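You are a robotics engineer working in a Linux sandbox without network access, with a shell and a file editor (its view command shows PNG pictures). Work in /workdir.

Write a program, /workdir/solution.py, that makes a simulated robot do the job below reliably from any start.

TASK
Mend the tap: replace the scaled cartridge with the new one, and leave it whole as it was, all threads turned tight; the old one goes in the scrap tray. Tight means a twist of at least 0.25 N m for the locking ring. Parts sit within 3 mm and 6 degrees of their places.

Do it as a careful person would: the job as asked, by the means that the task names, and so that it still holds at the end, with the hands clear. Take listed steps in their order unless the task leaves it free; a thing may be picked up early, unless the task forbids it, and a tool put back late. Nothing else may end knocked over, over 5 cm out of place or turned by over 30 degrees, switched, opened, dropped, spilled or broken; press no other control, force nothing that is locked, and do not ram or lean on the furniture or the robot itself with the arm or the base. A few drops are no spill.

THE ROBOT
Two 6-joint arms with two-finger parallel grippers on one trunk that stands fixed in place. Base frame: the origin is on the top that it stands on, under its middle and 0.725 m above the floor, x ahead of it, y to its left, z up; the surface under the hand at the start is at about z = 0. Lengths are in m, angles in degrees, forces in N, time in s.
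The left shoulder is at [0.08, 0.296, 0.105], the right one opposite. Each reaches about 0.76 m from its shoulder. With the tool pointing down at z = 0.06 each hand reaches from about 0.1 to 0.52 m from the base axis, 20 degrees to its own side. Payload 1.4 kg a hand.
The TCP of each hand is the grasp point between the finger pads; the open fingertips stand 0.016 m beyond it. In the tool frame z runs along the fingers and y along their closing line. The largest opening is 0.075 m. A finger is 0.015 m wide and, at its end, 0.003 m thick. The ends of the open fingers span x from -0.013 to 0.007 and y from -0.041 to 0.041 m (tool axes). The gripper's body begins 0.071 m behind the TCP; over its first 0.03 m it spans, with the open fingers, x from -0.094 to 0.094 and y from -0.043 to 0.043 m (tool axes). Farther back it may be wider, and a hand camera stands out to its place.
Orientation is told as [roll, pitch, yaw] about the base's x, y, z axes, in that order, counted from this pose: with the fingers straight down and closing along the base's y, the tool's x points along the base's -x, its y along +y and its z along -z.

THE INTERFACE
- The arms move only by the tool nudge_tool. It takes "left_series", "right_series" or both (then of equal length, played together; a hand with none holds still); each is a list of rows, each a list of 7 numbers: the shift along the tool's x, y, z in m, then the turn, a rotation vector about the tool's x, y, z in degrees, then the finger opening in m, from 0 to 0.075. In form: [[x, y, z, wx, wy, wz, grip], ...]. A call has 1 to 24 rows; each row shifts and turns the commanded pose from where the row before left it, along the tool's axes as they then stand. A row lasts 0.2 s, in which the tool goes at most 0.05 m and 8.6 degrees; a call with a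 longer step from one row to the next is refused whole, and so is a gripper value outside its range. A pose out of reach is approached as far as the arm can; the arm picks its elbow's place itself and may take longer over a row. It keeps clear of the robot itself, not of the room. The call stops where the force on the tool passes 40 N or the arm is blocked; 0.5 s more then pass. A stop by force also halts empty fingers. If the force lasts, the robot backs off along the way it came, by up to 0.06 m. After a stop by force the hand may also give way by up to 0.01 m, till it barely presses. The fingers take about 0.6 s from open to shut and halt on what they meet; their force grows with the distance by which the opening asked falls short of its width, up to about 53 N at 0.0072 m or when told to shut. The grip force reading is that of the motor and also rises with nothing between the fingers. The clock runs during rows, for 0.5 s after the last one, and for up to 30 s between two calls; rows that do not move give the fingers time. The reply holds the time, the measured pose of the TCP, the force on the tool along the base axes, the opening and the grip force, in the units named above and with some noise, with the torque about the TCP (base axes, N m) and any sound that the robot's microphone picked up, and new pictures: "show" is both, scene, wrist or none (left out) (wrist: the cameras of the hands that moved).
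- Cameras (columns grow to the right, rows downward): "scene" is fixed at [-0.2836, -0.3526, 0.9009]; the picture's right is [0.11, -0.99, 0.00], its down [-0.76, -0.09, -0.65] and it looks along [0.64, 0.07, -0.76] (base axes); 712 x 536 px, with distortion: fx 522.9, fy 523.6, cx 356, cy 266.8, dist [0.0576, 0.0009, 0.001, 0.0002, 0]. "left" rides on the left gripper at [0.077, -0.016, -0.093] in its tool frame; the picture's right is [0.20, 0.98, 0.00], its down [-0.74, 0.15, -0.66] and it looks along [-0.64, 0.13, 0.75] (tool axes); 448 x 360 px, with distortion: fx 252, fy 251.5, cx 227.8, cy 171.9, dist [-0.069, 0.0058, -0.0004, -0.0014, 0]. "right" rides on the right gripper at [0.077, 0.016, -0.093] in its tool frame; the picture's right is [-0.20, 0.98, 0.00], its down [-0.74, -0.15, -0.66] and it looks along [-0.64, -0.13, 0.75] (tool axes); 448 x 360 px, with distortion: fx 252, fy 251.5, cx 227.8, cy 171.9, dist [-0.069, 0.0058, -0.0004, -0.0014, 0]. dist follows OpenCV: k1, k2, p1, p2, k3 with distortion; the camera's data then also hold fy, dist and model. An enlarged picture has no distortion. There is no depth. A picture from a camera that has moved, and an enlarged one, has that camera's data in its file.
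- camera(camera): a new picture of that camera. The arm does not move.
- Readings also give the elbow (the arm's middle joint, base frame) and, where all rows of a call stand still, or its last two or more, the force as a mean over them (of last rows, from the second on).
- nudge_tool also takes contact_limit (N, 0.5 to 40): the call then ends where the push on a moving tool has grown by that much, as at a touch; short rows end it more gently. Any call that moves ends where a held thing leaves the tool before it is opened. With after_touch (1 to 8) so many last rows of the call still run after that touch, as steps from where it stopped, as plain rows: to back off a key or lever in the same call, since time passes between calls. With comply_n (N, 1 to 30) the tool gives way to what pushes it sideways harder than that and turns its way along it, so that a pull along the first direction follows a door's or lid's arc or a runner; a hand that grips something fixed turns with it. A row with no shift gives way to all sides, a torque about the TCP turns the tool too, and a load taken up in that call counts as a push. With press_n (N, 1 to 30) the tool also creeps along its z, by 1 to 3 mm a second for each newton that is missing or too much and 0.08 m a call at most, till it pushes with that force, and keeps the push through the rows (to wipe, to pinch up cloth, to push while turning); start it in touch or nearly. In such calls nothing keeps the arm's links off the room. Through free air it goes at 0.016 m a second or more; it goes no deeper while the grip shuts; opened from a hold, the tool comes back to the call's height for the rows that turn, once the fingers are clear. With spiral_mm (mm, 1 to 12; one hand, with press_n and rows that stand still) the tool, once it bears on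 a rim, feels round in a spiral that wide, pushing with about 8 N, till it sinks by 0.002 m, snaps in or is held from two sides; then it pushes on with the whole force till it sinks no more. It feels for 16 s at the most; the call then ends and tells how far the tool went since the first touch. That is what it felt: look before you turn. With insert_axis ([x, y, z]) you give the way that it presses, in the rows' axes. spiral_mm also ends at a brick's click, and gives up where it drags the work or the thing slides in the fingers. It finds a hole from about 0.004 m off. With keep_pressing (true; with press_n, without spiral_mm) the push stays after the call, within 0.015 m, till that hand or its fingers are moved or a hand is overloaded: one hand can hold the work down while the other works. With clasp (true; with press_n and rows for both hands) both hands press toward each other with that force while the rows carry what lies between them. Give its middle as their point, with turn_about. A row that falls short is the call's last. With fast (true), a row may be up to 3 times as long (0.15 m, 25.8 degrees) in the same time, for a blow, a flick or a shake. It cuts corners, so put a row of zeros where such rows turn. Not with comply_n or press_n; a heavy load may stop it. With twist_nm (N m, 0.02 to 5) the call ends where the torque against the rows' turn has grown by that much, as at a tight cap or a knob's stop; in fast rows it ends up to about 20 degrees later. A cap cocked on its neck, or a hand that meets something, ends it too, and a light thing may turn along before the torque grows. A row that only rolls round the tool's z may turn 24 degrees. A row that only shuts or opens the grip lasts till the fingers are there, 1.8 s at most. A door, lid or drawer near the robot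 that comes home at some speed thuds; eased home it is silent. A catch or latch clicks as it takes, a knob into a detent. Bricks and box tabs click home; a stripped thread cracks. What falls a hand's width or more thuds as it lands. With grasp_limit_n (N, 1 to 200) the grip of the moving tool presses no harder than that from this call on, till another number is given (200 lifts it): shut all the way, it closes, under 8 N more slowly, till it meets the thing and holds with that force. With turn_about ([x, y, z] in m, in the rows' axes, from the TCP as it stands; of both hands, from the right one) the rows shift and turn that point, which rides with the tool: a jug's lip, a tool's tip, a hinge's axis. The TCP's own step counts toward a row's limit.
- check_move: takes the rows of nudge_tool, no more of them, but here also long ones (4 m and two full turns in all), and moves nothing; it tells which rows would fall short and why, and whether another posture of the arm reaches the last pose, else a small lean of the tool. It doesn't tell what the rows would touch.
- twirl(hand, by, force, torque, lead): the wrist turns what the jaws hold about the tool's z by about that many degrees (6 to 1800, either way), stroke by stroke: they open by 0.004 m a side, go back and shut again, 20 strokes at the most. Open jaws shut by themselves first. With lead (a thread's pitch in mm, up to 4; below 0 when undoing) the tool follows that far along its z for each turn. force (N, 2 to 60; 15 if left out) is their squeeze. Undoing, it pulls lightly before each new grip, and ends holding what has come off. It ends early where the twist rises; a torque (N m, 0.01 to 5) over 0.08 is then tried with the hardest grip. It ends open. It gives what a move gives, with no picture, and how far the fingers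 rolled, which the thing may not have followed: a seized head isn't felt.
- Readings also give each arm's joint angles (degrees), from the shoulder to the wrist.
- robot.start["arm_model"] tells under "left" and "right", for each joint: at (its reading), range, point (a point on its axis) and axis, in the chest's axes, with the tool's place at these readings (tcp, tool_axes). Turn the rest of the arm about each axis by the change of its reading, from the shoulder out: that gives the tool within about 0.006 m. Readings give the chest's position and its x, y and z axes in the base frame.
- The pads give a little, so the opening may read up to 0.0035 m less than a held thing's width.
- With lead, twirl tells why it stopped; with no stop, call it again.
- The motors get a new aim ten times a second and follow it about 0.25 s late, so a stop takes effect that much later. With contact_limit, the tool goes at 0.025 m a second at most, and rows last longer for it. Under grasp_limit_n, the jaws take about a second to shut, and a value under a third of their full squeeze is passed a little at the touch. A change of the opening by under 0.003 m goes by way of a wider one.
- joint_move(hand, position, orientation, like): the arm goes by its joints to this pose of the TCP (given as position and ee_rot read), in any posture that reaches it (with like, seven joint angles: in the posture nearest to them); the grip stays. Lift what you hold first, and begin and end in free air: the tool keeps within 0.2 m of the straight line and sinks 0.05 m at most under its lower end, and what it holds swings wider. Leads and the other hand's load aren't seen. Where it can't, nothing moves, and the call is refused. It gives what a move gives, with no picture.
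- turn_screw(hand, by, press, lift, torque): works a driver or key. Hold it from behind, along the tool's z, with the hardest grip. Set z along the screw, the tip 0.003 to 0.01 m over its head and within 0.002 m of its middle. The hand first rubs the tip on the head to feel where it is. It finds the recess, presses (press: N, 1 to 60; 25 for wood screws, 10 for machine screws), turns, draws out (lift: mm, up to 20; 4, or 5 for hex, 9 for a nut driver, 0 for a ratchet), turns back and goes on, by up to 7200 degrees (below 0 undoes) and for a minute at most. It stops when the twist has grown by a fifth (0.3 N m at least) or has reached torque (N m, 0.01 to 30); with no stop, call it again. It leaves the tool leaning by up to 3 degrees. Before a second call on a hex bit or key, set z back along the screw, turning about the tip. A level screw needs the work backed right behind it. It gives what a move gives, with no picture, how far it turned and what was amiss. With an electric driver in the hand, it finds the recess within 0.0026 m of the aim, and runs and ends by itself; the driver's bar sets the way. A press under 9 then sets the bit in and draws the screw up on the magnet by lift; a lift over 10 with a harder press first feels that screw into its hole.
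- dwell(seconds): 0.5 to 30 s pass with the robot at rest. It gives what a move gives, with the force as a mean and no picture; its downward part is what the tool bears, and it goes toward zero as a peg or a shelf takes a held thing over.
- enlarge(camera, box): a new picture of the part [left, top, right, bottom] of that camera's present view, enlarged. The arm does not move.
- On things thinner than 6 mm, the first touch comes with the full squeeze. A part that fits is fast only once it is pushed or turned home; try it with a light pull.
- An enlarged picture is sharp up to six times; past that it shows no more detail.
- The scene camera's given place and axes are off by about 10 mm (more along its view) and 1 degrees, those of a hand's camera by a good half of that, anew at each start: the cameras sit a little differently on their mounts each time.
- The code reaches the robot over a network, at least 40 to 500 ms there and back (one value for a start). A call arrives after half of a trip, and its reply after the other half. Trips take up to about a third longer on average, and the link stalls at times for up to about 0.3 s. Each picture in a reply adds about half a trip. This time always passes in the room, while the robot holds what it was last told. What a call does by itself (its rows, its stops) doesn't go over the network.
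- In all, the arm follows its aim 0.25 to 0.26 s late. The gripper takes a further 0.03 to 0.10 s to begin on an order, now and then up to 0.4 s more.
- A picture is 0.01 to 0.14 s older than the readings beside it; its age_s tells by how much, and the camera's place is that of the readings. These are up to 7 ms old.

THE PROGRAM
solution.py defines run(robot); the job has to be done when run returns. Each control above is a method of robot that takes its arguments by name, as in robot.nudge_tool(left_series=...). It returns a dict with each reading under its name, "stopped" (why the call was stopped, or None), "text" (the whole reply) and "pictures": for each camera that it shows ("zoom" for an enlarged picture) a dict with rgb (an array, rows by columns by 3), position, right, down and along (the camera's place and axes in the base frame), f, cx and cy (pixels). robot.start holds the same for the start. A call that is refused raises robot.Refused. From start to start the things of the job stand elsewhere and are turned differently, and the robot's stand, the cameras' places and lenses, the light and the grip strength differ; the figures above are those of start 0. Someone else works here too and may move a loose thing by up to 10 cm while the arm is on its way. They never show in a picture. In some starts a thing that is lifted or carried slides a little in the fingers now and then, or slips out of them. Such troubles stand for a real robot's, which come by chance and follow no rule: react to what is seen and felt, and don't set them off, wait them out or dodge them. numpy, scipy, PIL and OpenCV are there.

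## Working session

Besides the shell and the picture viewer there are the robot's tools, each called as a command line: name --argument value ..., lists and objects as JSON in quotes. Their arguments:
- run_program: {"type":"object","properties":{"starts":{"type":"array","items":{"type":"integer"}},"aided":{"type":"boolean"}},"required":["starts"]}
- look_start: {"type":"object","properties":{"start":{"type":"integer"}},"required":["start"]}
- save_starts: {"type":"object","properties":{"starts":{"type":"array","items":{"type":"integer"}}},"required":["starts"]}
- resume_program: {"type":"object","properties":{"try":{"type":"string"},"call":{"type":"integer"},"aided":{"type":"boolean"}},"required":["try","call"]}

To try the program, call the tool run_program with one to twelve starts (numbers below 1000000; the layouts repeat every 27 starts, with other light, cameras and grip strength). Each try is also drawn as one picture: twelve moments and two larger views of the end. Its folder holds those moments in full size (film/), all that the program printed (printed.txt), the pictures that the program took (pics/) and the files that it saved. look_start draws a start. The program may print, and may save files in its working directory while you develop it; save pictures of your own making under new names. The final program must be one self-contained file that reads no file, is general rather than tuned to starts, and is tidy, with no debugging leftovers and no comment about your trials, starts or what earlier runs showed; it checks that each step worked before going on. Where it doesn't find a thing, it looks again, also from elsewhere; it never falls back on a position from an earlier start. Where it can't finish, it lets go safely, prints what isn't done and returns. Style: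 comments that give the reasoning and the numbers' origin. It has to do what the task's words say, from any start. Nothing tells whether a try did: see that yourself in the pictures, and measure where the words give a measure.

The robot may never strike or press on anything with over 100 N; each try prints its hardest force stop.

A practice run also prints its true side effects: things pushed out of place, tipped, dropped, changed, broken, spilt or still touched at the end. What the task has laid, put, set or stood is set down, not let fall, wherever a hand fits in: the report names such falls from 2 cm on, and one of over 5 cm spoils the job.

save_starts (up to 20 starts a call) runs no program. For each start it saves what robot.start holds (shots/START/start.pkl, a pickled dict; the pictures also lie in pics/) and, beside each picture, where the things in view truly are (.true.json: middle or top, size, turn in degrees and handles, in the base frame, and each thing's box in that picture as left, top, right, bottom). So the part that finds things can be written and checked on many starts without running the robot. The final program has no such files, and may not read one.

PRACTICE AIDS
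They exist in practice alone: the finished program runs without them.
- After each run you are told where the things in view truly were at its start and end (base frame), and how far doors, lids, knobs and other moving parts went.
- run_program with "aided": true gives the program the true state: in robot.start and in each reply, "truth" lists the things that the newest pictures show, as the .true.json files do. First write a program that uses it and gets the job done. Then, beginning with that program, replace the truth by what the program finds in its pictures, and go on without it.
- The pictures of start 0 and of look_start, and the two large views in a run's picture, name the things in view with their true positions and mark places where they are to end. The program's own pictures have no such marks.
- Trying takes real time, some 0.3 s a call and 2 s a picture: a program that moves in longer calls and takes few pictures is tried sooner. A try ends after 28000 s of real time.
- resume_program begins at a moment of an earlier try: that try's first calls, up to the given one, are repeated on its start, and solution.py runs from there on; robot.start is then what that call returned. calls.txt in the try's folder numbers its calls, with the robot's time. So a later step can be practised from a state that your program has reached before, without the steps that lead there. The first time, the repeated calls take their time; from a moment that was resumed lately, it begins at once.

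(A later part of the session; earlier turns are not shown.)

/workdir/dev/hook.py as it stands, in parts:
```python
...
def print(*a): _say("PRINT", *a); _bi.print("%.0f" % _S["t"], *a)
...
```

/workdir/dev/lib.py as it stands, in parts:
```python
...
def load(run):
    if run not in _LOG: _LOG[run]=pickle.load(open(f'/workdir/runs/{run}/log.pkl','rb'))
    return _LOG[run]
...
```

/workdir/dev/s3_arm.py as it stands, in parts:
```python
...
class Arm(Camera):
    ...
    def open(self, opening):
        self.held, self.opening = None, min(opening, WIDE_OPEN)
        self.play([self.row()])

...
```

```bash
cd /workdir; cat dev/s4_job.py
```

```text
# ---------------------------------------------------------------------------- the job

def around(pose, radius, height):
    """Points on a cylinder that stands at this pose."""
    foot = compass(12) * radius
    return apply(pose, np.vstack([foot, foot + UP * height]))


class Job:
    def __init__(self, robot):
        self.scene = Camera(robot, "scene")
        self.arms = [Arm(robot, "right"), Arm(robot, "left")]  # the working arm comes first
        self.tap = None                         # the tap's pose, as the working arm last saw it
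        self.stack = [OLD, RING, DOME, HANDLE]  # what is on it, from below
        self.loose = {}                         # the poses of the parts on the table
        self.tray = None
        self.bare = np.zeros(TABLE.shape[:2], bool)  # where the table has been seen to be bare
        self.spoilt = []                        # places that turned out to be of no use

    @property
    def arm(self):
        return self.arms[0]

    # ---- finding things

    def look(self, camera):
        """A wide picture, which also adds to the map of the bare table."""
        view = camera.look()
        if camera is not self.scene:
            camera.mask_held(view)
        self.bare |= view.from_above(view.colour("wood"), TABLE) > 0.5
        return view

    def look_round(self, arms):
        """Yields cameras with new pictures: the fixed one, then each hand's from several bearings."""
        self.look(self.scene)
        yield self.scene
        for arm in arms:
            for bearing in (0, 35, -40, 70) if arm is self.arm else (0, -40, 35):
                self.lookout(arm, bearing * arm.inward)
                for camera in (arm, self.scene):  # the arm that moved may have been in the scene camera's way
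                    self.look(camera)
                    yield camera
            self.lookout(arm, 0)

    def lookout(self, arm, bearing, radius=0.18):
        arm.travel(arm.from_polar(bearing, radius, HIGH, 14))
        if not arm.held:
            arm.calibrate()

    def hover(self, arm, point):
        """Look at a place from the height of travel, from a little nearer to the arm's base."""
        bearing, radius = arm.polar(shift(*point))[:2]
        for roll in (0, -60 * arm.inward, 60 * arm.inward):
            pose = arm.above(arm.from_polar(bearing, np.clip(radius - 0.03, 0.16, 0.5), HIGH, 10, 0, roll))
            if arm.free(arm.route(arm.pose, pose)):
                arm.travel(pose)
                break
        else:
            self.lookout(arm, np.clip(bearing, -75, 75))
        if not arm.held:
            arm.calibrate()
        return self.look(arm)

    def see_tap(self, camera):
        for spot in blue_spots(camera.wide)[:3]:
            guess = guess_tap(camera.wide, spot)
            pose = measure_tap(camera.zoom(around(guess, 0.085, 0.06)), guess, self.stack)
            if pose is not None:
                return pose
        return None

    def find_tap(self):
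        for camera in self.look_round(list(self.arms)):
            rough = self.see_tap(camera)
            if rough is not None:
                self.arms.sort(key=lambda arm: apart(arm.base, place(rough)))
                self.hover(self.arm, place(rough))
                self.tap = self.see_tap(self.arm)
                if self.tap is not None and self.arm.calibrated:
                    return
        raise Trouble("the tap was not found")

    def see_part(self, camera, part, near, half):
        """The pose of a part that stands on the table about this place, or None."""
        upright = np.eye(4) if camera is self.scene else self.level(camera, near)
        view = camera.zoom(around(shift(*near[:2]), half + part.radius, 0.03))
        best, score = None, 0.45
        for spot in round_spots(view, part, near, half):
            pose = shift(*spot) @ upright
            if part is HANDLE:
                pose = pose @ turn(z=lever_yaw(view, pose))
            pose, share, count = fit(view, part.outline, pose, [0.008] * 3 + [2.5, 2.5, 4], 0.003)
            if share > score and count > 35 and has_colour(view, part, pose) and apart(spot, place(self.tap)) > 0.05:
                best, score = pose, share
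        return best

    def level(self, arm, point):
        """What is truly level, as this arm sees it over a point: its sag swings round with it."""
        if arm is not self.arm:
            return np.eye(4)
        sag = np.degrees(np.cross(UP, self.tap[:3, 2]))
        return turn(*apply(turn(z=heading(point - arm.base) - heading(place(self.tap) - arm.base)), sag))

    def find_new(self):
        """Search the table for the new cartridge."""
        for camera in self.look_round(self.arms):
            for spot in blue_spots(camera.wide):
                pose = self.see_part(camera, NEW, spot, 0.04)
                if pose is not None:
                    self.loose[NEW] = pose
                    return
        raise Trouble("the new cartridge was not found")

    def find_tray(self):
        for camera in self.look_round(self.arms):
            middle, share = find_tray(camera.wide)
            if share > 0.6:
                self.tray = middle
                return
        raise Trouble("the scrap tray was not found")

    def locate(self, arm, part):
        """Find a loose part from close by. It may have been moved by up to 0.1."""
        last = place(self.loose[part]) * [1, 1, 0]
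        outward = unit(last - arm.base)
        for offset in (0 * outward, -0.08 * outward, 0.09 * np.cross(outward, UP), -0.09 * np.cross(outward, UP)):
            self.hover(arm, last + offset)
            for half in (0.04, 0.16):
                pose = self.see_part(arm, part, last, half)
                if pose is not None:
                    self.loose[part] = pose
                    return
        raise Trouble(f"the {part.name} was not found")

    def track_tap(self, trusted=True):
        """Measure the tap anew, since the readings' error changes with the arm's posture."""
        arm, outline = self.arm, tap_outline(self.stack, trusted)
        view = arm.mask_held(arm.zoom(np.vstack([around(self.tap, 0.078, 0), around(self.tap, 0.03, 0.115)])))
        guess = slide(view, outline, self.tap, 0.01)
        pose, share, count = fit(view, outline, guess, [0.004] * 3 + [1.0] * 3, 0.005, guess @ shift(z=0.05))
        if share > 0.5 and count > 30:
            self.tap = pose
        return view

    def track_held(self, arm):
        """Measure how the part sits in the fingers: it may have slid down or swung about the pads."""
        part = arm.held
        view = arm.zoom(apply(arm.pose @ arm.hold, np.vstack(part.blocks()) * 1.3))
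        best, score = None, 0.3
        for drop, swing in ((0, 0), (0.005, 0), (0.01, 0), (-0.004, 0), (0, 10), (0, -10), (0.005, 10), (0.005, -10)):
            guess = arm.pose @ turn(y=swing) @ shift(z=drop) @ arm.hold
            pose, share, _ = fit(view, part.outline, guess, [0.002, 0.0005, 0.002, 0.7, 3, 3], 0.003, arm.pose)
            if share > score:
                best, score = pose, share + 0.05
            if score > 0.7:
                break
        if best is not None:
            arm.hold = inverse(arm.pose) @ best

    def sits(self, part):
        """How far above its seat the top part is, and how far turned; None if it is not there."""
        view = self.track_tap(trusted=False)
        fits = [fit(view, lambda eye: behind_post(part.outline(eye), eye, 22, -50, 62 - part.seat / MM)
                    if part in (OLD, NEW) else part.outline(eye),
                    self.tap @ shift(z=part.seat + rise), [0.0006, 0.0006, 0.003, 0.7, 0.7, 4], 0.003)
                for rise in (0, 0.004, 0.008, 0.013, 0.019)]
        pose, share, _ = max(fits, key=lambda result: result[1])
        offset = inverse(self.tap @ shift(z=part.seat)) @ pose
        return (offset[2, 3], angles(offset)[2]) if share > 0.35 else None

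    # ---- planning

    def obstacles(self, but=None):
        """Upright cylinders (x, y, radius, top) round what stands on the table."""
        def lever(pose, top):
            return [[*apply(pose, [0, y, 0])[:2], 0.012, top] for y in (-0.036, -0.052, -0.068)]

        top = max([0.062] + [part.seat + part.height for part in self.stack if part is not but])
        found = [[*apply(self.tap, [0, y, 0])[:2], 0.017, 0.055] for y in (-0.04, -0.055, -0.07, -0.085)]
        if but not in self.stack:
            found += [[*place(self.tap)[:2], 0.029, top], [*place(self.tap)[:2], 0.068, 0.007]]
        if HANDLE in self.stack:
            found += lever(self.tap, 0.116)
        for part, pose in self.loose.items():
            found += [] if part is but else [[*place(pose)[:2], part.radius, part.height]]
            found += lever(pose, part.height) if part is HANDLE else []
        return np.array(found)

    def clearance(self, tool, opening, part):
        """The least gap between the hand, coming down to this pose, and anything but the part."""
        fingers = np.vstack(finger_points(opening))
        body = np.array([[x, y, -0.071] for x in np.linspace(-0.094, 0.094, 7) for y in (-0.043, 0, 0.043)])
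        points = apply(tool, np.vstack([fingers, (fingers + np.roll(fingers, 1, 0))[[1, 4, 5, 9, 12, 13]] / 2, body]))
        things = self.obstacles(part)
        beside = apart(points[:, None], things) - things[:, 2]
        return np.maximum(beside, points[:, None, 2] - things[:, 3]).min()

    def choose(self, arm, part, pose, holds, extra=None):
        """Of these holds, the best one with which the arm can come down on a part at this pose."""
        ranked = []
        for hold in holds:
            tool = pose @ inverse(hold)
            roll, gap = arm.polar(tool)[5], self.clearance(tool, 2 * part.radius + 0.014, part)
            if abs(roll) < 112 and gap > 0.002 and arm.reaches(tool):
                cost = abs(roll) / 100 - min(gap, 0.012) / 0.008 + (extra(hold) if extra else 0)
                ranked += [(cost, hold)] if np.isfinite(cost) else []
        ranked.sort(key=lambda entry: entry[0])
        for margin in (0.007, 0.002):  # what the closer look may still change
            for _, hold in ranked:
                tool = pose @ inverse(hold)
                if arm.free(arm.route(arm.pose, tool) + [shift(*step * margin) @ tool for step in compass(4) - UP / 2]):
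                    return hold
        return None

    def holds(self, arm, part, pose, lean=0):
        """Ways to hold a part that stands at this pose: its poses in the tool's frame."""
        grip = shift(z=part.grip)
        if lean:  # the pads must stay upright, so the hand cannot roll
            facing = heading(place(pose) - arm.base) - heading(pose[:3, 0])
            return [inverse(grip @ turn(z=facing) @ turn(y=-lean) @ frame(HANGING))]
        yaws = [90, 75, 105, 60, 120, 270, 255, 285] if part is HANDLE else range(0, 360, 15)  # clear of the lever
        return [inverse(grip @ turn(z=yaw) @ frame(HANGING)) for yaw in yaws]

    def lean_for(self, arm, point):
        """How far the hand must lean outward to hold a cartridge that stands at this point."""
        bearing, radius = arm.polar(shift(*point))[:2]
        needed = arm.polar(arm.leaned(arm.from_polar(bearing, radius + 0.01, NEW.grip + 0.02, 0)))[3]
        return needed + 4 if needed > 0.5 else 0  # the sag takes 4 degrees

    def free_spots(self, arms, part):
        """Bare places within easy reach of these arms, the best first."""
        room = ndimage.distance_transform_edt(self.bare) * TABLE_CELL
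        things = self.obstacles(part)
        gap = (apart(TABLE[:, :, None], things) - things[:, 2]).min(2)
        gap = np.minimum(gap, apart(TABLE, (0, 0)) - 0.09)  # the mast, and the hand's own breadth
        gap = np.minimum(gap, apart(TABLE, self.tray) - 0.085)
        merit = np.minimum(gap, 0.11) + 0.7 * np.minimum(room, 0.09) - 0.1 * apart(TABLE, place(self.tap))
        for arm in arms:
            radius = apart(TABLE, arm.base)
            merit -= 0.4 * np.abs(radius - 0.26) + (radius > 0.41) + (TABLE[..., 0] < arm.base[0] + 0.07)
        for spot in self.spoilt:
            merit -= apart(TABLE, spot) < 0.04
        return [TABLE[cell] for cell in peaks(np.where((gap > 0.055) & (room > 0.01), merit, -1), 5, -0.5, 6)]

    # ---- handling

    def take(self, arm, part, pose, hold):
        """Come down round a part and grip it; measure(), given the view, renews its pose."""
        on_tap = part in self.stack
        arm.open(2 * part.radius + (0.016 if self.clearance(pose @ inverse(hold), 2 * part.radius + 0.016, part)
                                    > 0.005 else 0.012))
        over = shift(z=part.height - part.grip + 0.024)  # the fingertips 8 mm over the part
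        arm.travel(arm.leaned(pose @ over @ inverse(hold), place(pose @ shift(z=part.height))))
        for lift in (shift(z=0.014), np.eye(4), np.eye(4)):
            if on_tap:
                seen = self.tap
                self.track_tap()
                pose = self.tap @ inverse(seen) @ pose
            else:
                view = arm.zoom(apply(pose, np.vstack(part.blocks()) * 1.5))
                pose, share, _ = fit(view, part.outline, pose, [0.004] * 3 + [1.2, 1.2, 3], 0.004)
                if share < 0.35:
                    arm.move([arm.above(arm.pose)])
                    raise Slipped(f"the {part.name} is not where it was")
                self.loose[part] = pose
            arm.settle(pose @ lift @ inverse(hold), tries=1 if lift[2, 3] else 2)
        arm.close(part, pose, 50 if part is RING else 30)

    def lift(self, arm, pose, z):
        """Raise the held part along the z of a pose until its foot is this high over it."""
        foot = inverse(pose) @ arm.pose @ arm.hold
        goal = pose @ shift(z=z - foot[2, 3]) @ inverse(pose) @ arm.pose
        first = shift(*(place(goal) - place(arm.pose)) * 0.6) @ arm.pose
        goal = arm.leaned(goal, place(goal @ arm.hold))
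        arm.move([first, goal], 0.008)
        arm.settle(goal, 0.004, 2)

    def pick_up(self, arm, part, lean=0, extra=None):
        """Pick a part up from the table. Returns False if this arm cannot get at it."""
        self.locate(arm, part)
        pose = self.loose[part]
        hold = self.choose(arm, part, pose, self.holds(arm, part, pose, lean), extra)
        if hold is None:
            return False
        self.take(arm, part, pose, hold)
        self.lift(arm, self.loose[part], 0.025)
        self.track_held(arm)
        return True

    def let_go(self, arm):
        """Open the fingers and draw them up past the part's top."""
        part, pose = arm.held, arm.pose @ arm.hold
        arm.open(2 * part.radius + 0.014)
        goal = shift(*pose[:3, 2] * (part.height - part.grip + 0.026)) @ arm.pose
        arm.move([shift(*pose[:3, 2] * 0.015) @ arm.pose, arm.leaned(goal, place(pose))], 0.015)
        return pose

    def set_down(self, arm, spot, check=False):
        """Stand the held part at a spot. With check, first see that the table is bare there."""
        part = arm.held
        level = shift(*spot) @ self.level(arm, spot)
        facing = heading(spot - arm.base) - heading(apply(frame(inverse(arm.hold)[:3, :3]), [-1, 0, 0]))
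        for roll in (0, -45, 45, -80, 80):
            pose = level @ turn(z=facing + roll)
            tool = pose @ inverse(arm.hold)
            if arm.reaches(tool) and arm.free(arm.route(arm.pose, tool)):
                break
        else:
            return False
        if check:
            arm.travel(arm.above(tool))
            view = self.look(arm)
            cells = grid(spot, 0.045, 0.004)
            seen = view.shows(view.pixels(cells)) & (apart(cells, spot) < 0.045)
            if seen.sum() > 50 and view.from_above(view.colour("wood"), cells)[seen].mean() < 0.85:
                return False
        ready = arm.leaned(shift(z=0.02) @ tool, place(pose))
        arm.travel(ready)
        self.track_held(arm)
        arm.settle(arm.leaned(shift(z=0.012) @ pose @ inverse(arm.hold), place(pose)), 0.002, 2)
        if not arm.press(-UP, 0.04, 5):
            raise Trouble(f"found nothing to stand the {part.name} on")
        self.loose[part] = self.let_go(arm)
        return True

    def park(self, arm, users):
        """Stand the held part on a free spot where these arms can take it."""
        part = arm.held
        for _ in range(6):
            for spot in self.free_spots(users, part)[:1]:
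                if self.set_down(arm, spot, check=True):
                    return
                self.spoilt.append(spot)
        raise Trouble(f"found no room for the {part.name}")

    def tap_view(self, hold):
        """A cost for a hold at the tap: the less of the plate the camera would see, the higher."""
        camera = self.tap @ shift(z=0.08) @ inverse(hold) @ self.arm.given_mount
        edges = tap_outline(self.stack)(apply(inverse(self.tap), place(camera)) / MM)
        return -sum(edge.seen.sum() for edge in edges[:14]) / 100

    def take_off(self, part, lean=0):
        """Take the top part off the tap."""
        arm, pose = self.arm, self.tap @ shift(z=part.seat)
        hold = self.choose(arm, part, pose, self.holds(arm, part, pose, lean), self.tap_view) if lean else None
        if hold is None:
            hold = self.choose(arm, part, pose, self.holds(arm, part, pose), self.tap_view)
        if hold is None:
            raise Trouble(f"the hand cannot get at the {part.name}")
        self.take(arm, part, pose, hold)
        if part is RING:
            self.unscrew()
        self.stack.remove(part)
        self.lift(arm, self.tap, self.clear_height())
        self.track_held(arm)

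    def clear_height(self):
        """The height from which a part's foot can move off the tap sideways."""
        return (NEW.seat + NEW.height if self.stack else NEW.entry) + 0.008

    def roll(self, angle, pace, **options):
        """Turn the tool about its own axis, anticlockwise as seen from above."""
        count = max(1, int(np.ceil(abs(angle) / pace)))
        return self.arm.play([self.arm.row(wz=-angle / count)] * count, **options)

    def regrip_ring(self, roll):
        """Let go of the ring, turn the hand to this roll and grip it again. Returns the ring's rise over its seat."""
        arm = self.arm
        arm.open(0.068)
        self.roll(roll - arm.polar(arm.pose)[5], 23)
        seen = self.sits(RING)
        rise = 0.003 if seen is None else seen[0]
        pose = self.tap @ shift(z=RING.seat + rise)
        facing = heading(apply(frame((inverse(pose) @ arm.pose)[:3, :3]), [-1, 0, 0]))
        arm.settle(pose @ shift(z=RING.grip) @ turn(z=facing) @ frame(HANGING), 0.0015, 2)
        arm.close(RING, pose, 50)
        return rise

    def unscrew(self):
        """Turn the ring in strokes until it follows a light pull; it has about four turns of thread."""
        arm, rise = self.arm, 0.0
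        for stroke in range(16):
            self.roll(100 - arm.polar(arm.pose)[5], 12)
            if (rise > 0.0042 or stroke > 6) and not arm.press(self.tap[:3, 2], 0.01, 7):
                return
            rise = self.regrip_ring(-100)
        raise Trouble("the locking ring does not come off")

    def screw_down(self):
        """Turn the ring in strokes until the twist rises with the ring at the end of its thread."""
        arm, rise = self.arm, 0.006
        for _ in range(16):
            arm.play([arm.row(z=0.003)])
            angle = max(-100 - arm.polar(arm.pose)[5], -200 if rise > 0.0016 else -120)
            if self.roll(angle, abs(angle) / 23.9, twist_nm=0.45):
                return
            rise = self.regrip_ring(100)
        raise Trouble("the locking ring does not get tight")

    def put_on(self, part):
        """Put the held part on the tap."""
        arm, seat = self.arm, self.tap @ shift(z=part.seat)
        yaws = [0] if part is HANDLE else range(0, 360, 15)
        hold = self.choose(arm, part, seat, [arm.hold @ turn(z=-yaw) for yaw in yaws], self.tap_view)
        if hold is None:
            raise Trouble(f"the hand cannot bring the {part.name} to its seat")
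        facing = turn(z=angles(inverse(hold) @ arm.hold)[2])

        def over(z):
            foot = self.tap @ shift(z=z) @ facing
            return arm.leaned(foot @ inverse(arm.hold), place(foot))

        def align(z, tolerance):
            self.track_held(arm)
            self.track_tap()
            arm.settle(over(z), tolerance, 4, 0.01)

        arm.travel(over(self.clear_height() + 0.01))
        align(self.clear_height(), 0.0015)
        for attempt in range(4):
            if part.entry + 0.015 < self.clear_height():
                arm.settle(over(part.entry + 0.008), 0.001, 2, 0.01)
            align(part.entry + 0.003, 0.0005)
            arm.press(-self.tap[:3, 2], part.entry - part.seat + 0.012, 5 if part in (NEW, RING) else 9)
            height = (inverse(self.tap) @ arm.pose @ arm.hold)[2, 3]
            if height < (0.0645 if part is RING else part.seat + 0.003):
                break
            self.lift(arm, self.tap, part.entry + 0.005)
        else:
            raise Trouble(f"the {part.name} does not go onto its seat")
        self.stack.append(part)
        self.loose.pop(part, None)
        if part is RING:
            self.screw_down()
        self.let_go(arm)
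        print(part.name, "sits", self.sits(part))

    # ---- the steps

    def strip(self, part):
        self.take_off(part)
        self.park(self.arm, [self.arm])

    def scrap(self):
        arm = self.arm
        thrower = min(self.arms, key=lambda other: apart(other.base, self.tray))

        def aim():
            inward = unit(thrower.base - self.tray)
            return self.tray + inward * np.clip(apart(thrower.base, self.tray) - 0.5, 0, 0.015) + UP * 0.004

        self.take_off(OLD, self.lean_for(arm, aim()) if thrower is arm else 0)
        if thrower is not arm:
            self.park(arm, self.arms)
            self.lookout(arm, 0)
            self.pick_up(thrower, OLD, self.lean_for(thrower, aim()))
        middle, share = find_tray(self.hover(thrower, self.tray))
        if share > 0.7:
            self.tray = middle
        if not self.set_down(thrower, aim()):
            raise Trouble("the scrap tray is out of reach")
        self.lookout(thrower, 0 if thrower is not arm else thrower.polar(thrower.pose)[0])

    def refit(self, part):
        arm, helper = self.arms
        if apart(arm.base, place(self.loose[part])) > 0.5:
            self.lookout(arm, 0)
            self.pick_up(helper, part)
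            self.park(helper, self.arms)
            self.lookout(helper, 0)

        def fits_tap(hold):
            tool = self.tap @ shift(z=part.seat) @ inverse(hold)
            return abs(arm.polar(tool)[5]) / 100 if arm.reaches(tool) else np.inf

        if not self.pick_up(arm, part, extra=fits_tap if part is HANDLE else None):
            if not self.pick_up(arm, part, self.lean_for(arm, place(self.loose[part])) or 12):
                raise Trouble(f"the hand cannot get at the {part.name}")
            self.park(arm, [arm])
            self.pick_up(arm, part)
        self.put_on(part)

    def work(self):
        self.find_tap()
        self.find_new()
        self.find_tray()
        for part in (HANDLE, DOME, RING):
            self.strip(part)
        self.scrap()
        for part in (NEW, RING, DOME, HANDLE):
            self.refit(part)
        self.lookout(self.arm, 0)


def run(robot):
    job = Job(robot)
    try:
        job.work()
    except Trouble as trouble:
        print("Not done:", trouble)
```

```bash
cd /workdir; cat dev/hook.py dev/lib.py dev/vw.py dev/lg.sh; ls runs | tail -40
```

```text
# ======================= development hooks (not in the final file)
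import pickle as _pk, time as _tm, re as _re, traceback as _tb, builtins as _bi, functools as _ft
np.set_printoptions(precision=1, suppress=True, linewidth=250)
_log = open("log.txt", "w"); _FITS = []; _VIEWS = []; _S = dict(depth=0, t=0.0, job=None, n=0)
def _say(*a): _log.write("%6.1f %s%s\n" % (_S["t"], " " * _S["depth"], " ".join(map(str, a)))); _log.flush()
def print(*a): _say("PRINT", *a); _bi.print("%.0f" % _S["t"], *a)
def _eul(T): return Rotation.from_matrix(T[:3, :3]).as_euler("xyz", degrees=True)
def _show(x):
    if isinstance(x, np.ndarray) and x.shape == (4, 4): return f"<{place(x) * 1000}{_eul(x)}>"
    if isinstance(x, np.ndarray) and x.size <= 3: return str(x * 1000)
    if isinstance(x, (Part, Camera)): return x.name
    if isinstance(x, (list, tuple)): return "(" + ",".join(_show(i) for i in x[:4]) + ")"
    if isinstance(x, (float, np.floating)): return "%.4g" % x
    return str(x) if isinstance(x, (int, bool, str, np.integer, np.bool_, type(None))) else "."
class _Robot:
    def __init__(s, r): s._r = r; s.start = r.start; s.Refused = r.Refused; s.last = {}
    def __getattr__(s, name):
        def call(**k):
            r = getattr(s._r, name)(**k); _S["n"] += 1; _S["t"] = r.get("time", _S["t"])
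            if name == "nudge_tool":
                h = "left" if "left_series" in k else "right"; rows = np.array(k[h + "_series"])
                ex = [l for l in r["text"].split("\n") if not l.startswith(("left", "right", "time", "chest"))]
                _say(f"#{_S['n']} {h[0]} {len(rows)}r d={rows[:, :3].sum(0) * 1000} w={rows[:, 3:6].sum(0)} g={rows[-1, 6] * 1000:.0f}", {a: b for a, b in k.items() if "series" not in a} or "",
                     f"-> p={np.array(r[h + '_position']) * 1000} e={r[h + '_ee_rot']} F={r[h + '_wrist_force']} Tz={r[h + '_ft_torque'][2]} o={r[h + '_opening'] * 1000:.1f}", *[e[:150] for e in ex])
            elif name == "check_move":
                if "short" in r["text"]: _say(f"#{_S['n']} check", r["text"][:130])
            elif name in ("camera", "enlarge"):
                T = r.get("truth"); s.last = {t["name"]: t for t in (T if isinstance(T, list) else T["things"])} if T else {}
                _S["truth"] = s.last
            else: _say(f"#{_S['n']}", name, k, r["text"][-200:])
            return r
        return call
def _trace(cls, names):
    for name in names:
        if not hasattr(cls, name): continue
        def wrap(f, name):
            @_ft.wraps(f)
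            def g(self, *a, **k):
                _say(name.upper(), *map(_show, a)); _S["depth"] += 1; _S.setdefault("stack", []).append(name)
                try: out = f(self, *a, **k)
                finally: _S["depth"] -= 1; _S["stack"].pop()
                if out is not None and not isinstance(out, View): _say("=", _show(out))
                return out
            return g
        setattr(cls, name, wrap(getattr(cls, name), name))
_trace(Job, [n for n, f in vars(Job).items() if callable(f) and n not in ("__init__", "look", "look_round", "level", "obstacles", "clearance", "holds", "tap_view", "clear_height", "work", "roll")])
_trace(Arm, ["calibrate", "press"])
_taken = Camera.taken
def _tk(self, picture, wood=None):
    v = _taken(self, picture, wood); v.id = len(_VIEWS); j = _S["job"]
    _VIEWS.append(dict(pic={k: (cv2.imencode(".jpg", x, [cv2.IMWRITE_JPEG_QUALITY, 96, cv2.IMWRITE_JPEG_SAMPLING_FACTOR, cv2.IMWRITE_JPEG_SAMPLING_FACTOR_444])[1] if k == "rgb" else x) for k, x in picture.items()}, corr=self.correction, wood=v.wood, cam=self.name, n=_S["n"], t=_S["t"], where=list(_S.get("stack", [])), truth=_S.get("truth"),
                       stack=[p.name for p in j.stack] if j else None, held=getattr(getattr(self, "held", None), "name", None), hold=getattr(self, "hold", None), tap=j.tap if j else None,
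                       width=getattr(self, "width", None), mount=getattr(self, "given_mount", np.eye(4)) @ self.correction))
    return v
Camera.taken = _tk
_fit = fit
def fit(view, outline, guess, play, reach=0.005, pivot=None):
    out = _fit(view, outline, guess, play, reach, pivot); d = inverse(guess) @ out[0]
    _say(f"fit v{view.id} {outline.__name__[:-8]} {out[1]:.2f}/{out[2]} moved {place(d) * 1000}{angles(d)} -> {_show(out[0])}")
    _FITS.append(dict(v=view.id, name=outline.__name__, guess=guess, pose=out[0], share=out[1], count=out[2], where=list(_S.get("stack", [])), px=[p[2].astype(np.float16) for p in project(view, outline, out[0])]))
    return out
_init = Job.__init__
def _ini(self, robot): _init(self, robot); _S["job"] = self
Job.__init__ = _ini
_run = run
def run(robot):
    try: _run(_Robot(robot))
    except Exception:
        _say(_tb.format_exc()); _bi.print(_tb.format_exc()[-900:])
    finally:
        _pk.dump(dict(views=_VIEWS, fits=_FITS), open("log.pkl", "wb"))
import sys,pickle,glob,json,time
sys.path.insert(0,'/workdir/dev')
for f in ('s1_base','s2_fit'): exec(compile(open(f'/workdir/dev/{f}.py').read(),f,'exec'))
from layouts import layout
np.set_printoptions(precision=1,suppress=True,linewidth=220)
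def draw(view,outline,pose,scale=1,im=None,col=(0,255,0)):
    if im is None: im=cv2.resize(view.rgb.astype(np.uint8),None,fx=scale,fy=scale,interpolation=cv2.INTER_CUBIC)[...,::-1].copy()
    for k,p,px,n in project(view,outline,pose):
        for u in px[view.shows(px)]: cv2.circle(im,tuple(int(a) for a in np.round(((u+.5)*scale-.5)*16)),10,col,-1,cv2.LINE_AA,4)
    return im
def sheet(ims,cols,out='/tmp/m.png',H=300):
    o=[]
    for im in ims:
        t=None
        if isinstance(im,tuple): im,t=im
        W=int(H*1.25);s=min(H/im.shape[0],W/im.shape[1]);im=cv2.resize(im,None,fx=s,fy=s,interpolation=cv2.INTER_AREA if s<1 else cv2.INTER_CUBIC)
        c=np.zeros((H,W,3),np.uint8);c[:im.shape[0],:im.shape[1]]=im[:H,:W]
        if t: cv2.putText(c,t,(3,12),0,0.45,(0,255,255),1)
        o.append(c)
    while len(o)%cols: o.append(o[0]*0)
    cv2.imwrite(out,np.vstack([np.hstack(o[i:i+cols]) for i in range(0,len(o),cols)]))
def eul(T): return Rotation.from_matrix(T[:3,:3]).as_euler('xyz',degrees=True)
def calibrate(items,make,p0,reach=.0015,sig=3.,free=None,rounds=4):
    """items: (view,pose); make(p)->outline. Joint fit of p (and of the poses if free=play)."""
    from scipy.optimize import least_squares
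    p=np.array(p0,float);poses=[T for v,T in items];N=len(p)
    for rd in range(rounds):
        rows=[];rhs=[]
        Hs=np.eye(N)/sig**2;gs=(p-p0)/sig**2;alle=[]
        for k,(v,_) in enumerate(items):
            T=poses[k]
            if free is not None: T=poses[k]=fit(v,make(p),T,free,reach)[0]
            eye=apply(inverse(T),v.eye)/MM;E0=make(p)(eye);Es=[make(p+.01*d)(eye) for d in np.eye(N)]
            J=[];e=[];w=[];Jp=[]
            for j,ed in enumerate(E0):
                m=ed.seen
                if not m.any(): continue
                X=ed.points[m]*MM;px=v.pixels(apply(T,X));a=v.pixels(apply(T,X+1e-4*ed.along[m]));o=v.pixels(apply(T,X+1e-4*ed.outward[m]))
                n=unit(a-px+1e-9)[:,::-1]*[1,-1];n*=np.sign((n*(o-px)).sum(1))[:,None];sc=v.scale(apply(T,X.mean(0)))*MM
                off,sl=nearest_rise(v.contrast(ed.kind),px,n,max(1.5,reach/MM*sc*(1 if rd<rounds-1 else .6)))
                w.append(np.clip((sl-1.5)/3,0,1)*v.shows(px,3));e.append(-off/sc)
                J.append(np.stack([((v.pixels(apply(T,Ei[j].points[m]*MM))-px)*n).sum(1)/.01/sc for Ei in Es],1))
                Jp.append(np.stack([((v.pixels(apply(T@shift(*d[:3]*MM*.01)@turn(*d[3:]*.01),X))-px)*n).sum(1)/.01/sc for d in np.eye(6)],1))
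            if not J: continue
            J,e,w,Jp=map(np.concatenate,(J,e,w,Jp));s=.6 if rd<2 else .3;alle.append(e[w>0]);w=w/(1+(e/s)**2)**2/s**2/4
            H=J.T@(w[:,None]*J);g=J.T@(w*e)
            if free is not None:
                A=Jp.T@(w[:,None]*Jp)+np.diag(1/(np.array(free)*[1e3,1e3,1e3,1,1,1])**2);B=Jp.T@(w[:,None]*J)
                H-=B.T@np.linalg.solve(A,B);g-=B.T@np.linalg.solve(A,Jp.T@(w*e))
            Hs+=H;gs+=g
        p=p-np.linalg.solve(Hs,gs)
        print(np.round(p,2).tolist(),'med %.3f'%np.median(np.abs(np.concatenate(alle))))
    print('sd',np.round(np.sqrt(np.diag(np.linalg.inv(Hs))),2).tolist())
    return p,poses
_LOG={}
def load(run):
    if run not in _LOG: _LOG[run]=pickle.load(open(f'/workdir/runs/{run}/log.pkl','rb'))
    return _LOG[run]
def getview(run,i):
    e=load(run)['views'][i];pic=dict(e['pic']);pic['rgb']=cv2.imdecode(pic['rgb'],1)
    v=View(pic,e['corr'],e['wood']);v.e=e;v.tool=v.pose@inverse(e['mount']);v.id=i
    if e['cam']!='scene' and e['width'] is not None:
        for f in finger_points(e['width']): v.hide(apply(v.tool,f))
    return v
PARTS={p.name:p for p in (OLD,NEW,RING,DOME,HANDLE)}
exec(open('/workdir/dev/lib.py').read())
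# vw.py cols H run:v,v,v ...   (v-: no overlay)
cols,H=int(sys.argv[1]),int(sys.argv[2]);ims=[]
for a in sys.argv[3:]:
    run,vs=a.split(':')
    for s in vs.split(','):
        i=int(s.rstrip('-'));v=getview(run,i);k=max(1,H/v.rgb.shape[0])
        im=cv2.resize(v.rgb.astype(np.uint8),None,fx=k,fy=k,interpolation=cv2.INTER_CUBIC)[...,::-1].copy()
        F=[f for f in load(run)['fits'] if f['v']==i];t=''
        if F and not s.endswith('-'):
            best={}
            for f in F:
                if f['share']>=best.get(f['name'],{'share':-1})['share']: best[f['name']]=f
            for f,col in zip(best.values(),[(0,255,0),(0,0,255),(255,0,255),(255,255,0)]):
                t+=' %.2f'%f['share']
                for px in f['px']:
                    for u in px.astype(float):
                        if np.abs(u).max()<2000: cv2.circle(im,tuple(int(a) for a in np.round(((u+.5)*k-.5)*16)),18,col,-1,cv2.LINE_AA,4)
        ims.append((im,f"{run[-7:]} v{i} t{v.e['t']:.0f} {(v.e['where'] or [''])[-1]}{t}"))
sheet(ims,cols,H=H)
#!/bin/bash
# lg.sh run from to : compact log between times
awk -v a=$2 -v b=$3 '$1+0>=a && $1+0<=b || $1!~/^[0-9.]+$/' runs/$1/log.txt | sed -E 's/ +/ /g; s/\[ /[/g; s/ \]/]/g; s/([0-9])\.([] ])/\1\2/g; s/-0([] ])/0\1/g; s/d=\[0 0 0\] //; s/w=\[0 0 0\] //; s/, / /g; s/\(<\[.*>\) \.//; s/stopped in row ([0-9]+) .*/STOP\1/; s/\{.contact_limit.: ([0-9.]+)\}/cl\1/; s/\{.grasp_limit_n.: ([0-9]+)\}/gl\1/; s/\{.twist_nm.: ([0-9.]+)\}/tw\1/; s/moved //' | grep -v -E '^ ?[0-9.]+ (TRACK_TAP|TRACK_HELD.*|FREE_SPOTS.*|= True)$' | cut -c1-${4:-170}
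003_start9
004_start0
005_start12
005_start25
005_start6
005_start9
006_start9
007_start9
008_start9
009_start9
010_start11
010_start12
010_start16
010_start3
011_start11
011_start16
012_start11
012_start16
012_start21
013_start0
013_start10
013_start14
013_start19
013_start5
013_start9
014_start0
014_start1
014_start10
014_start11
014_start14
014_start19
014_start2
014_start3
014_start4
014_start5
014_start7
014_start9
```

```bash
cd /workdir; ls runs/014_start9 runs/014_start9/film runs/014_start9/pics | head -50; cat runs/014_start9/printed.txt | tail -30; python3 dev/vw.py 4 270 014_start9:0,4,5,7,9,12,20,22,30,44,48,52
```

```text
runs/014_start9:
calls.txt
film
film.png
log.pkl
log.txt
pics
printed.txt
solution.py

runs/014_start9/film:
00_0s.png
01_0s.png
02_6s.png
03_9s.png
04_11s.png
05_16s.png
06_27s.png
07_33s.png
08_38s.png
09_44s.png
10_50s.png
11_50s.png

runs/014_start9/pics:
000_left.json
000_left.png
000_right.json
000_right.png
000_scene.json
000_scene.png
001_scene.json
001_scene.png
002_zoom.json
002_zoom.png
003_zoom.json
003_zoom.png
007_zoom.json
007_zoom.png
008_right.json
008_right.png
009_zoom.json
009_zoom.png
010_scene.json
010_scene.png
011_zoom.json
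011_zoom.png
012_scene.json
012_scene.png
016_zoom.json
50 Not done: the cover dome left the fingersTraceback (most recent call last):
  File "/workdir/dev/vw.py", line 7, in <module>
    i=int(s.rstrip('-'));v=getview(run,i);k=max(1,H/v.rgb.shape[0])
                           ~~~~~~~^^^^^^^
  File "<string>", line 60, in getview
IndexError: list index out of range
```

View /workdir/start0/pics/000_scene.png

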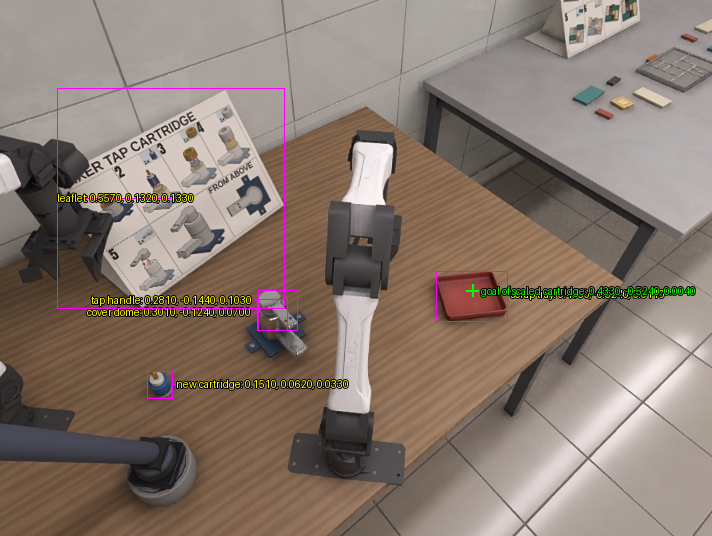

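```bash
cd /workdir; python3 - <<'E'
exec(open('/workdir/dev/lib.py').read())
L=load('014_start4')
print(len(L['views']))
for i,e in enumerate(L['views']): print(i,e['cam'][0],'%.0f'%e['t'],'>'.join(e['where'][-3:]),(e['held'] or '')[:5],end=' | ')
E
python3 dev/vw.py 4 270 014_start4:7,9,11,13,20,24,30,44,48,52,60,94
```

```text
98
0 s 0 find_tap  | 1 s 0 find_tap>see_tap  | 2 r 4 find_tap>hover>calibrate  | 3 r 4 find_tap>hover  | 4 r 4 find_tap>see_tap  | 5 s 4 find_new  | 6 s 4 find_new>see_part  | 7 s 4 find_new>see_part  | 8 s 4 find_new>see_part  | 9 s 4 find_tray  | 10 r 11 find_tray  | 11 r 14 take_off>take>track_tap  | 12 r 16 take_off>take>track_tap  | 13 r 17 take_off>take>track_tap  | 14 r 22 strip>take_off>track_held handl | 15 r 25 strip>park>set_down handl | 16 r 26 park>set_down>track_held handl | 17 r 37 take_off>take>track_tap  | 18 r 38 take_off>take>track_tap  | 19 r 40 take_off>take>track_tap  | 20 r 45 strip>take_off>track_held cover | 21 r 48 strip>park>set_down cover | 22 r 49 park>set_down>track_held cover | 23 r 59 take_off>take>track_tap  | 24 r 61 take_off>take>track_tap  | 25 r 62 take_off>take>track_tap  | 26 r 72 regrip_ring>sits>track_tap  | 27 r 81 regrip_ring>sits>track_tap  | 28 r 92 regrip_ring>sits>track_tap  | 29 r 102 regrip_ring>sits>track_tap  | 30 r 112 regrip_ring>sits>track_tap  | 31 r 123 regrip_ring>sits>track_tap  | 32 r 133 regrip_ring>sits>track_tap  | 33 r 143 strip>take_off>track_held locki | 34 r 150 strip>park>set_down locki | 35 r 152 park>set_down>track_held locki | 36 r 163 take_off>take>track_tap  | 37 r 164 take_off>take>track_tap  | 38 r 166 take_off>take>track_tap  | 39 r 172 scrap>take_off>track_held scale | 40 r 176 scrap>hover scale | 41 r 177 scrap>set_down>track_held scale | 42 r 190 pick_up>locate>hover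  | 43 r 190 pick_up>locate>see_part  | 44 r 193 refit>pick_up>take  | 45 r 194 refit>pick_up>take  | 46 r 196 refit>pick_up>take  | 47 r 200 refit>pick_up>track_held new c | 48 r 205 refit>put_on>track_held new c | 49 r 205 refit>put_on>track_tap new c | 50 r 209 refit>put_on>track_held new c | 51 r 209 refit>put_on>track_tap new c | 52 r 219 put_on>sits>track_tap  | 53 r 223 pick_up>locate>hover  | 54 r 223 pick_up>locate>see_part  | 55 r 223 pick_up>locate>see_part  | 56 r 226 pick_up>locate>hover  | 57 r 226 pick_up>locate>see_part  | 58 r 226 pick_up>locate>see_part  | 59 r 229 pick_up>locate>hover  | 60 r 229 pick_up>locate>see_part  | 61 r 233 refit>pick_up>take  | 62 r 234 refit>pick_up>take  | 63 r 236 refit>pick_up>take  | 64 r 241 refit>pick_up>track_held locki | 65 r 246 refit>put_on>track_held locki | 66 r 246 refit>put_on>track_tap locki | 67 r 249 refit>put_on>track_held locki | 68 r 249 refit>put_on>track_tap locki | 69 r 265 regrip_ring>sits>track_tap  | 70 r 277 regrip_ring>sits>track_tap  | 71 r 290 regrip_ring>sits>track_tap  | 72 r 302 regrip_ring>sits>track_tap  | 73 r 314 regrip_ring>sits>track_tap  | 74 r 326 regrip_ring>sits>track_tap  | 75 r 338 regrip_ring>sits>track_tap  | 76 r 350 regrip_ring>sits>track_tap  | 77 r 363 regrip_ring>sits>track_tap  | 78 r 371 put_on>sits>track_tap  | 79 r 375 pick_up>locate>hover  | 80 r 375 pick_up>locate>see_part  | 81 r 378 refit>pick_up>take  | 82 r 379 refit>pick_up>take  | 83 r 380 refit>pick_up>take  | 84 r 384 refit>pick_up>track_held cover | 85 r 388 refit>put_on>track_held cover | 86 r 388 refit>put_on>track_tap cover | 87 r 392 refit>put_on>track_held cover | 88 r 392 refit>put_on>track_tap cover | 89 r 403 refit>put_on>track_held cover | 90 r 403 refit>put_on>track_tap cover | 91 r 415 put_on>sits>track_tap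  | 92 r 419 pick_up>locate>hover  | 93 r 419 pick_up>locate>see_part  | 94 r 422 refit>pick_up>take  | 95 r 423 refit>pick_up>take  | 96 r 424 refit>pick_up>take  | 97 r 430 refit>pick_up>track_held handl | 
```

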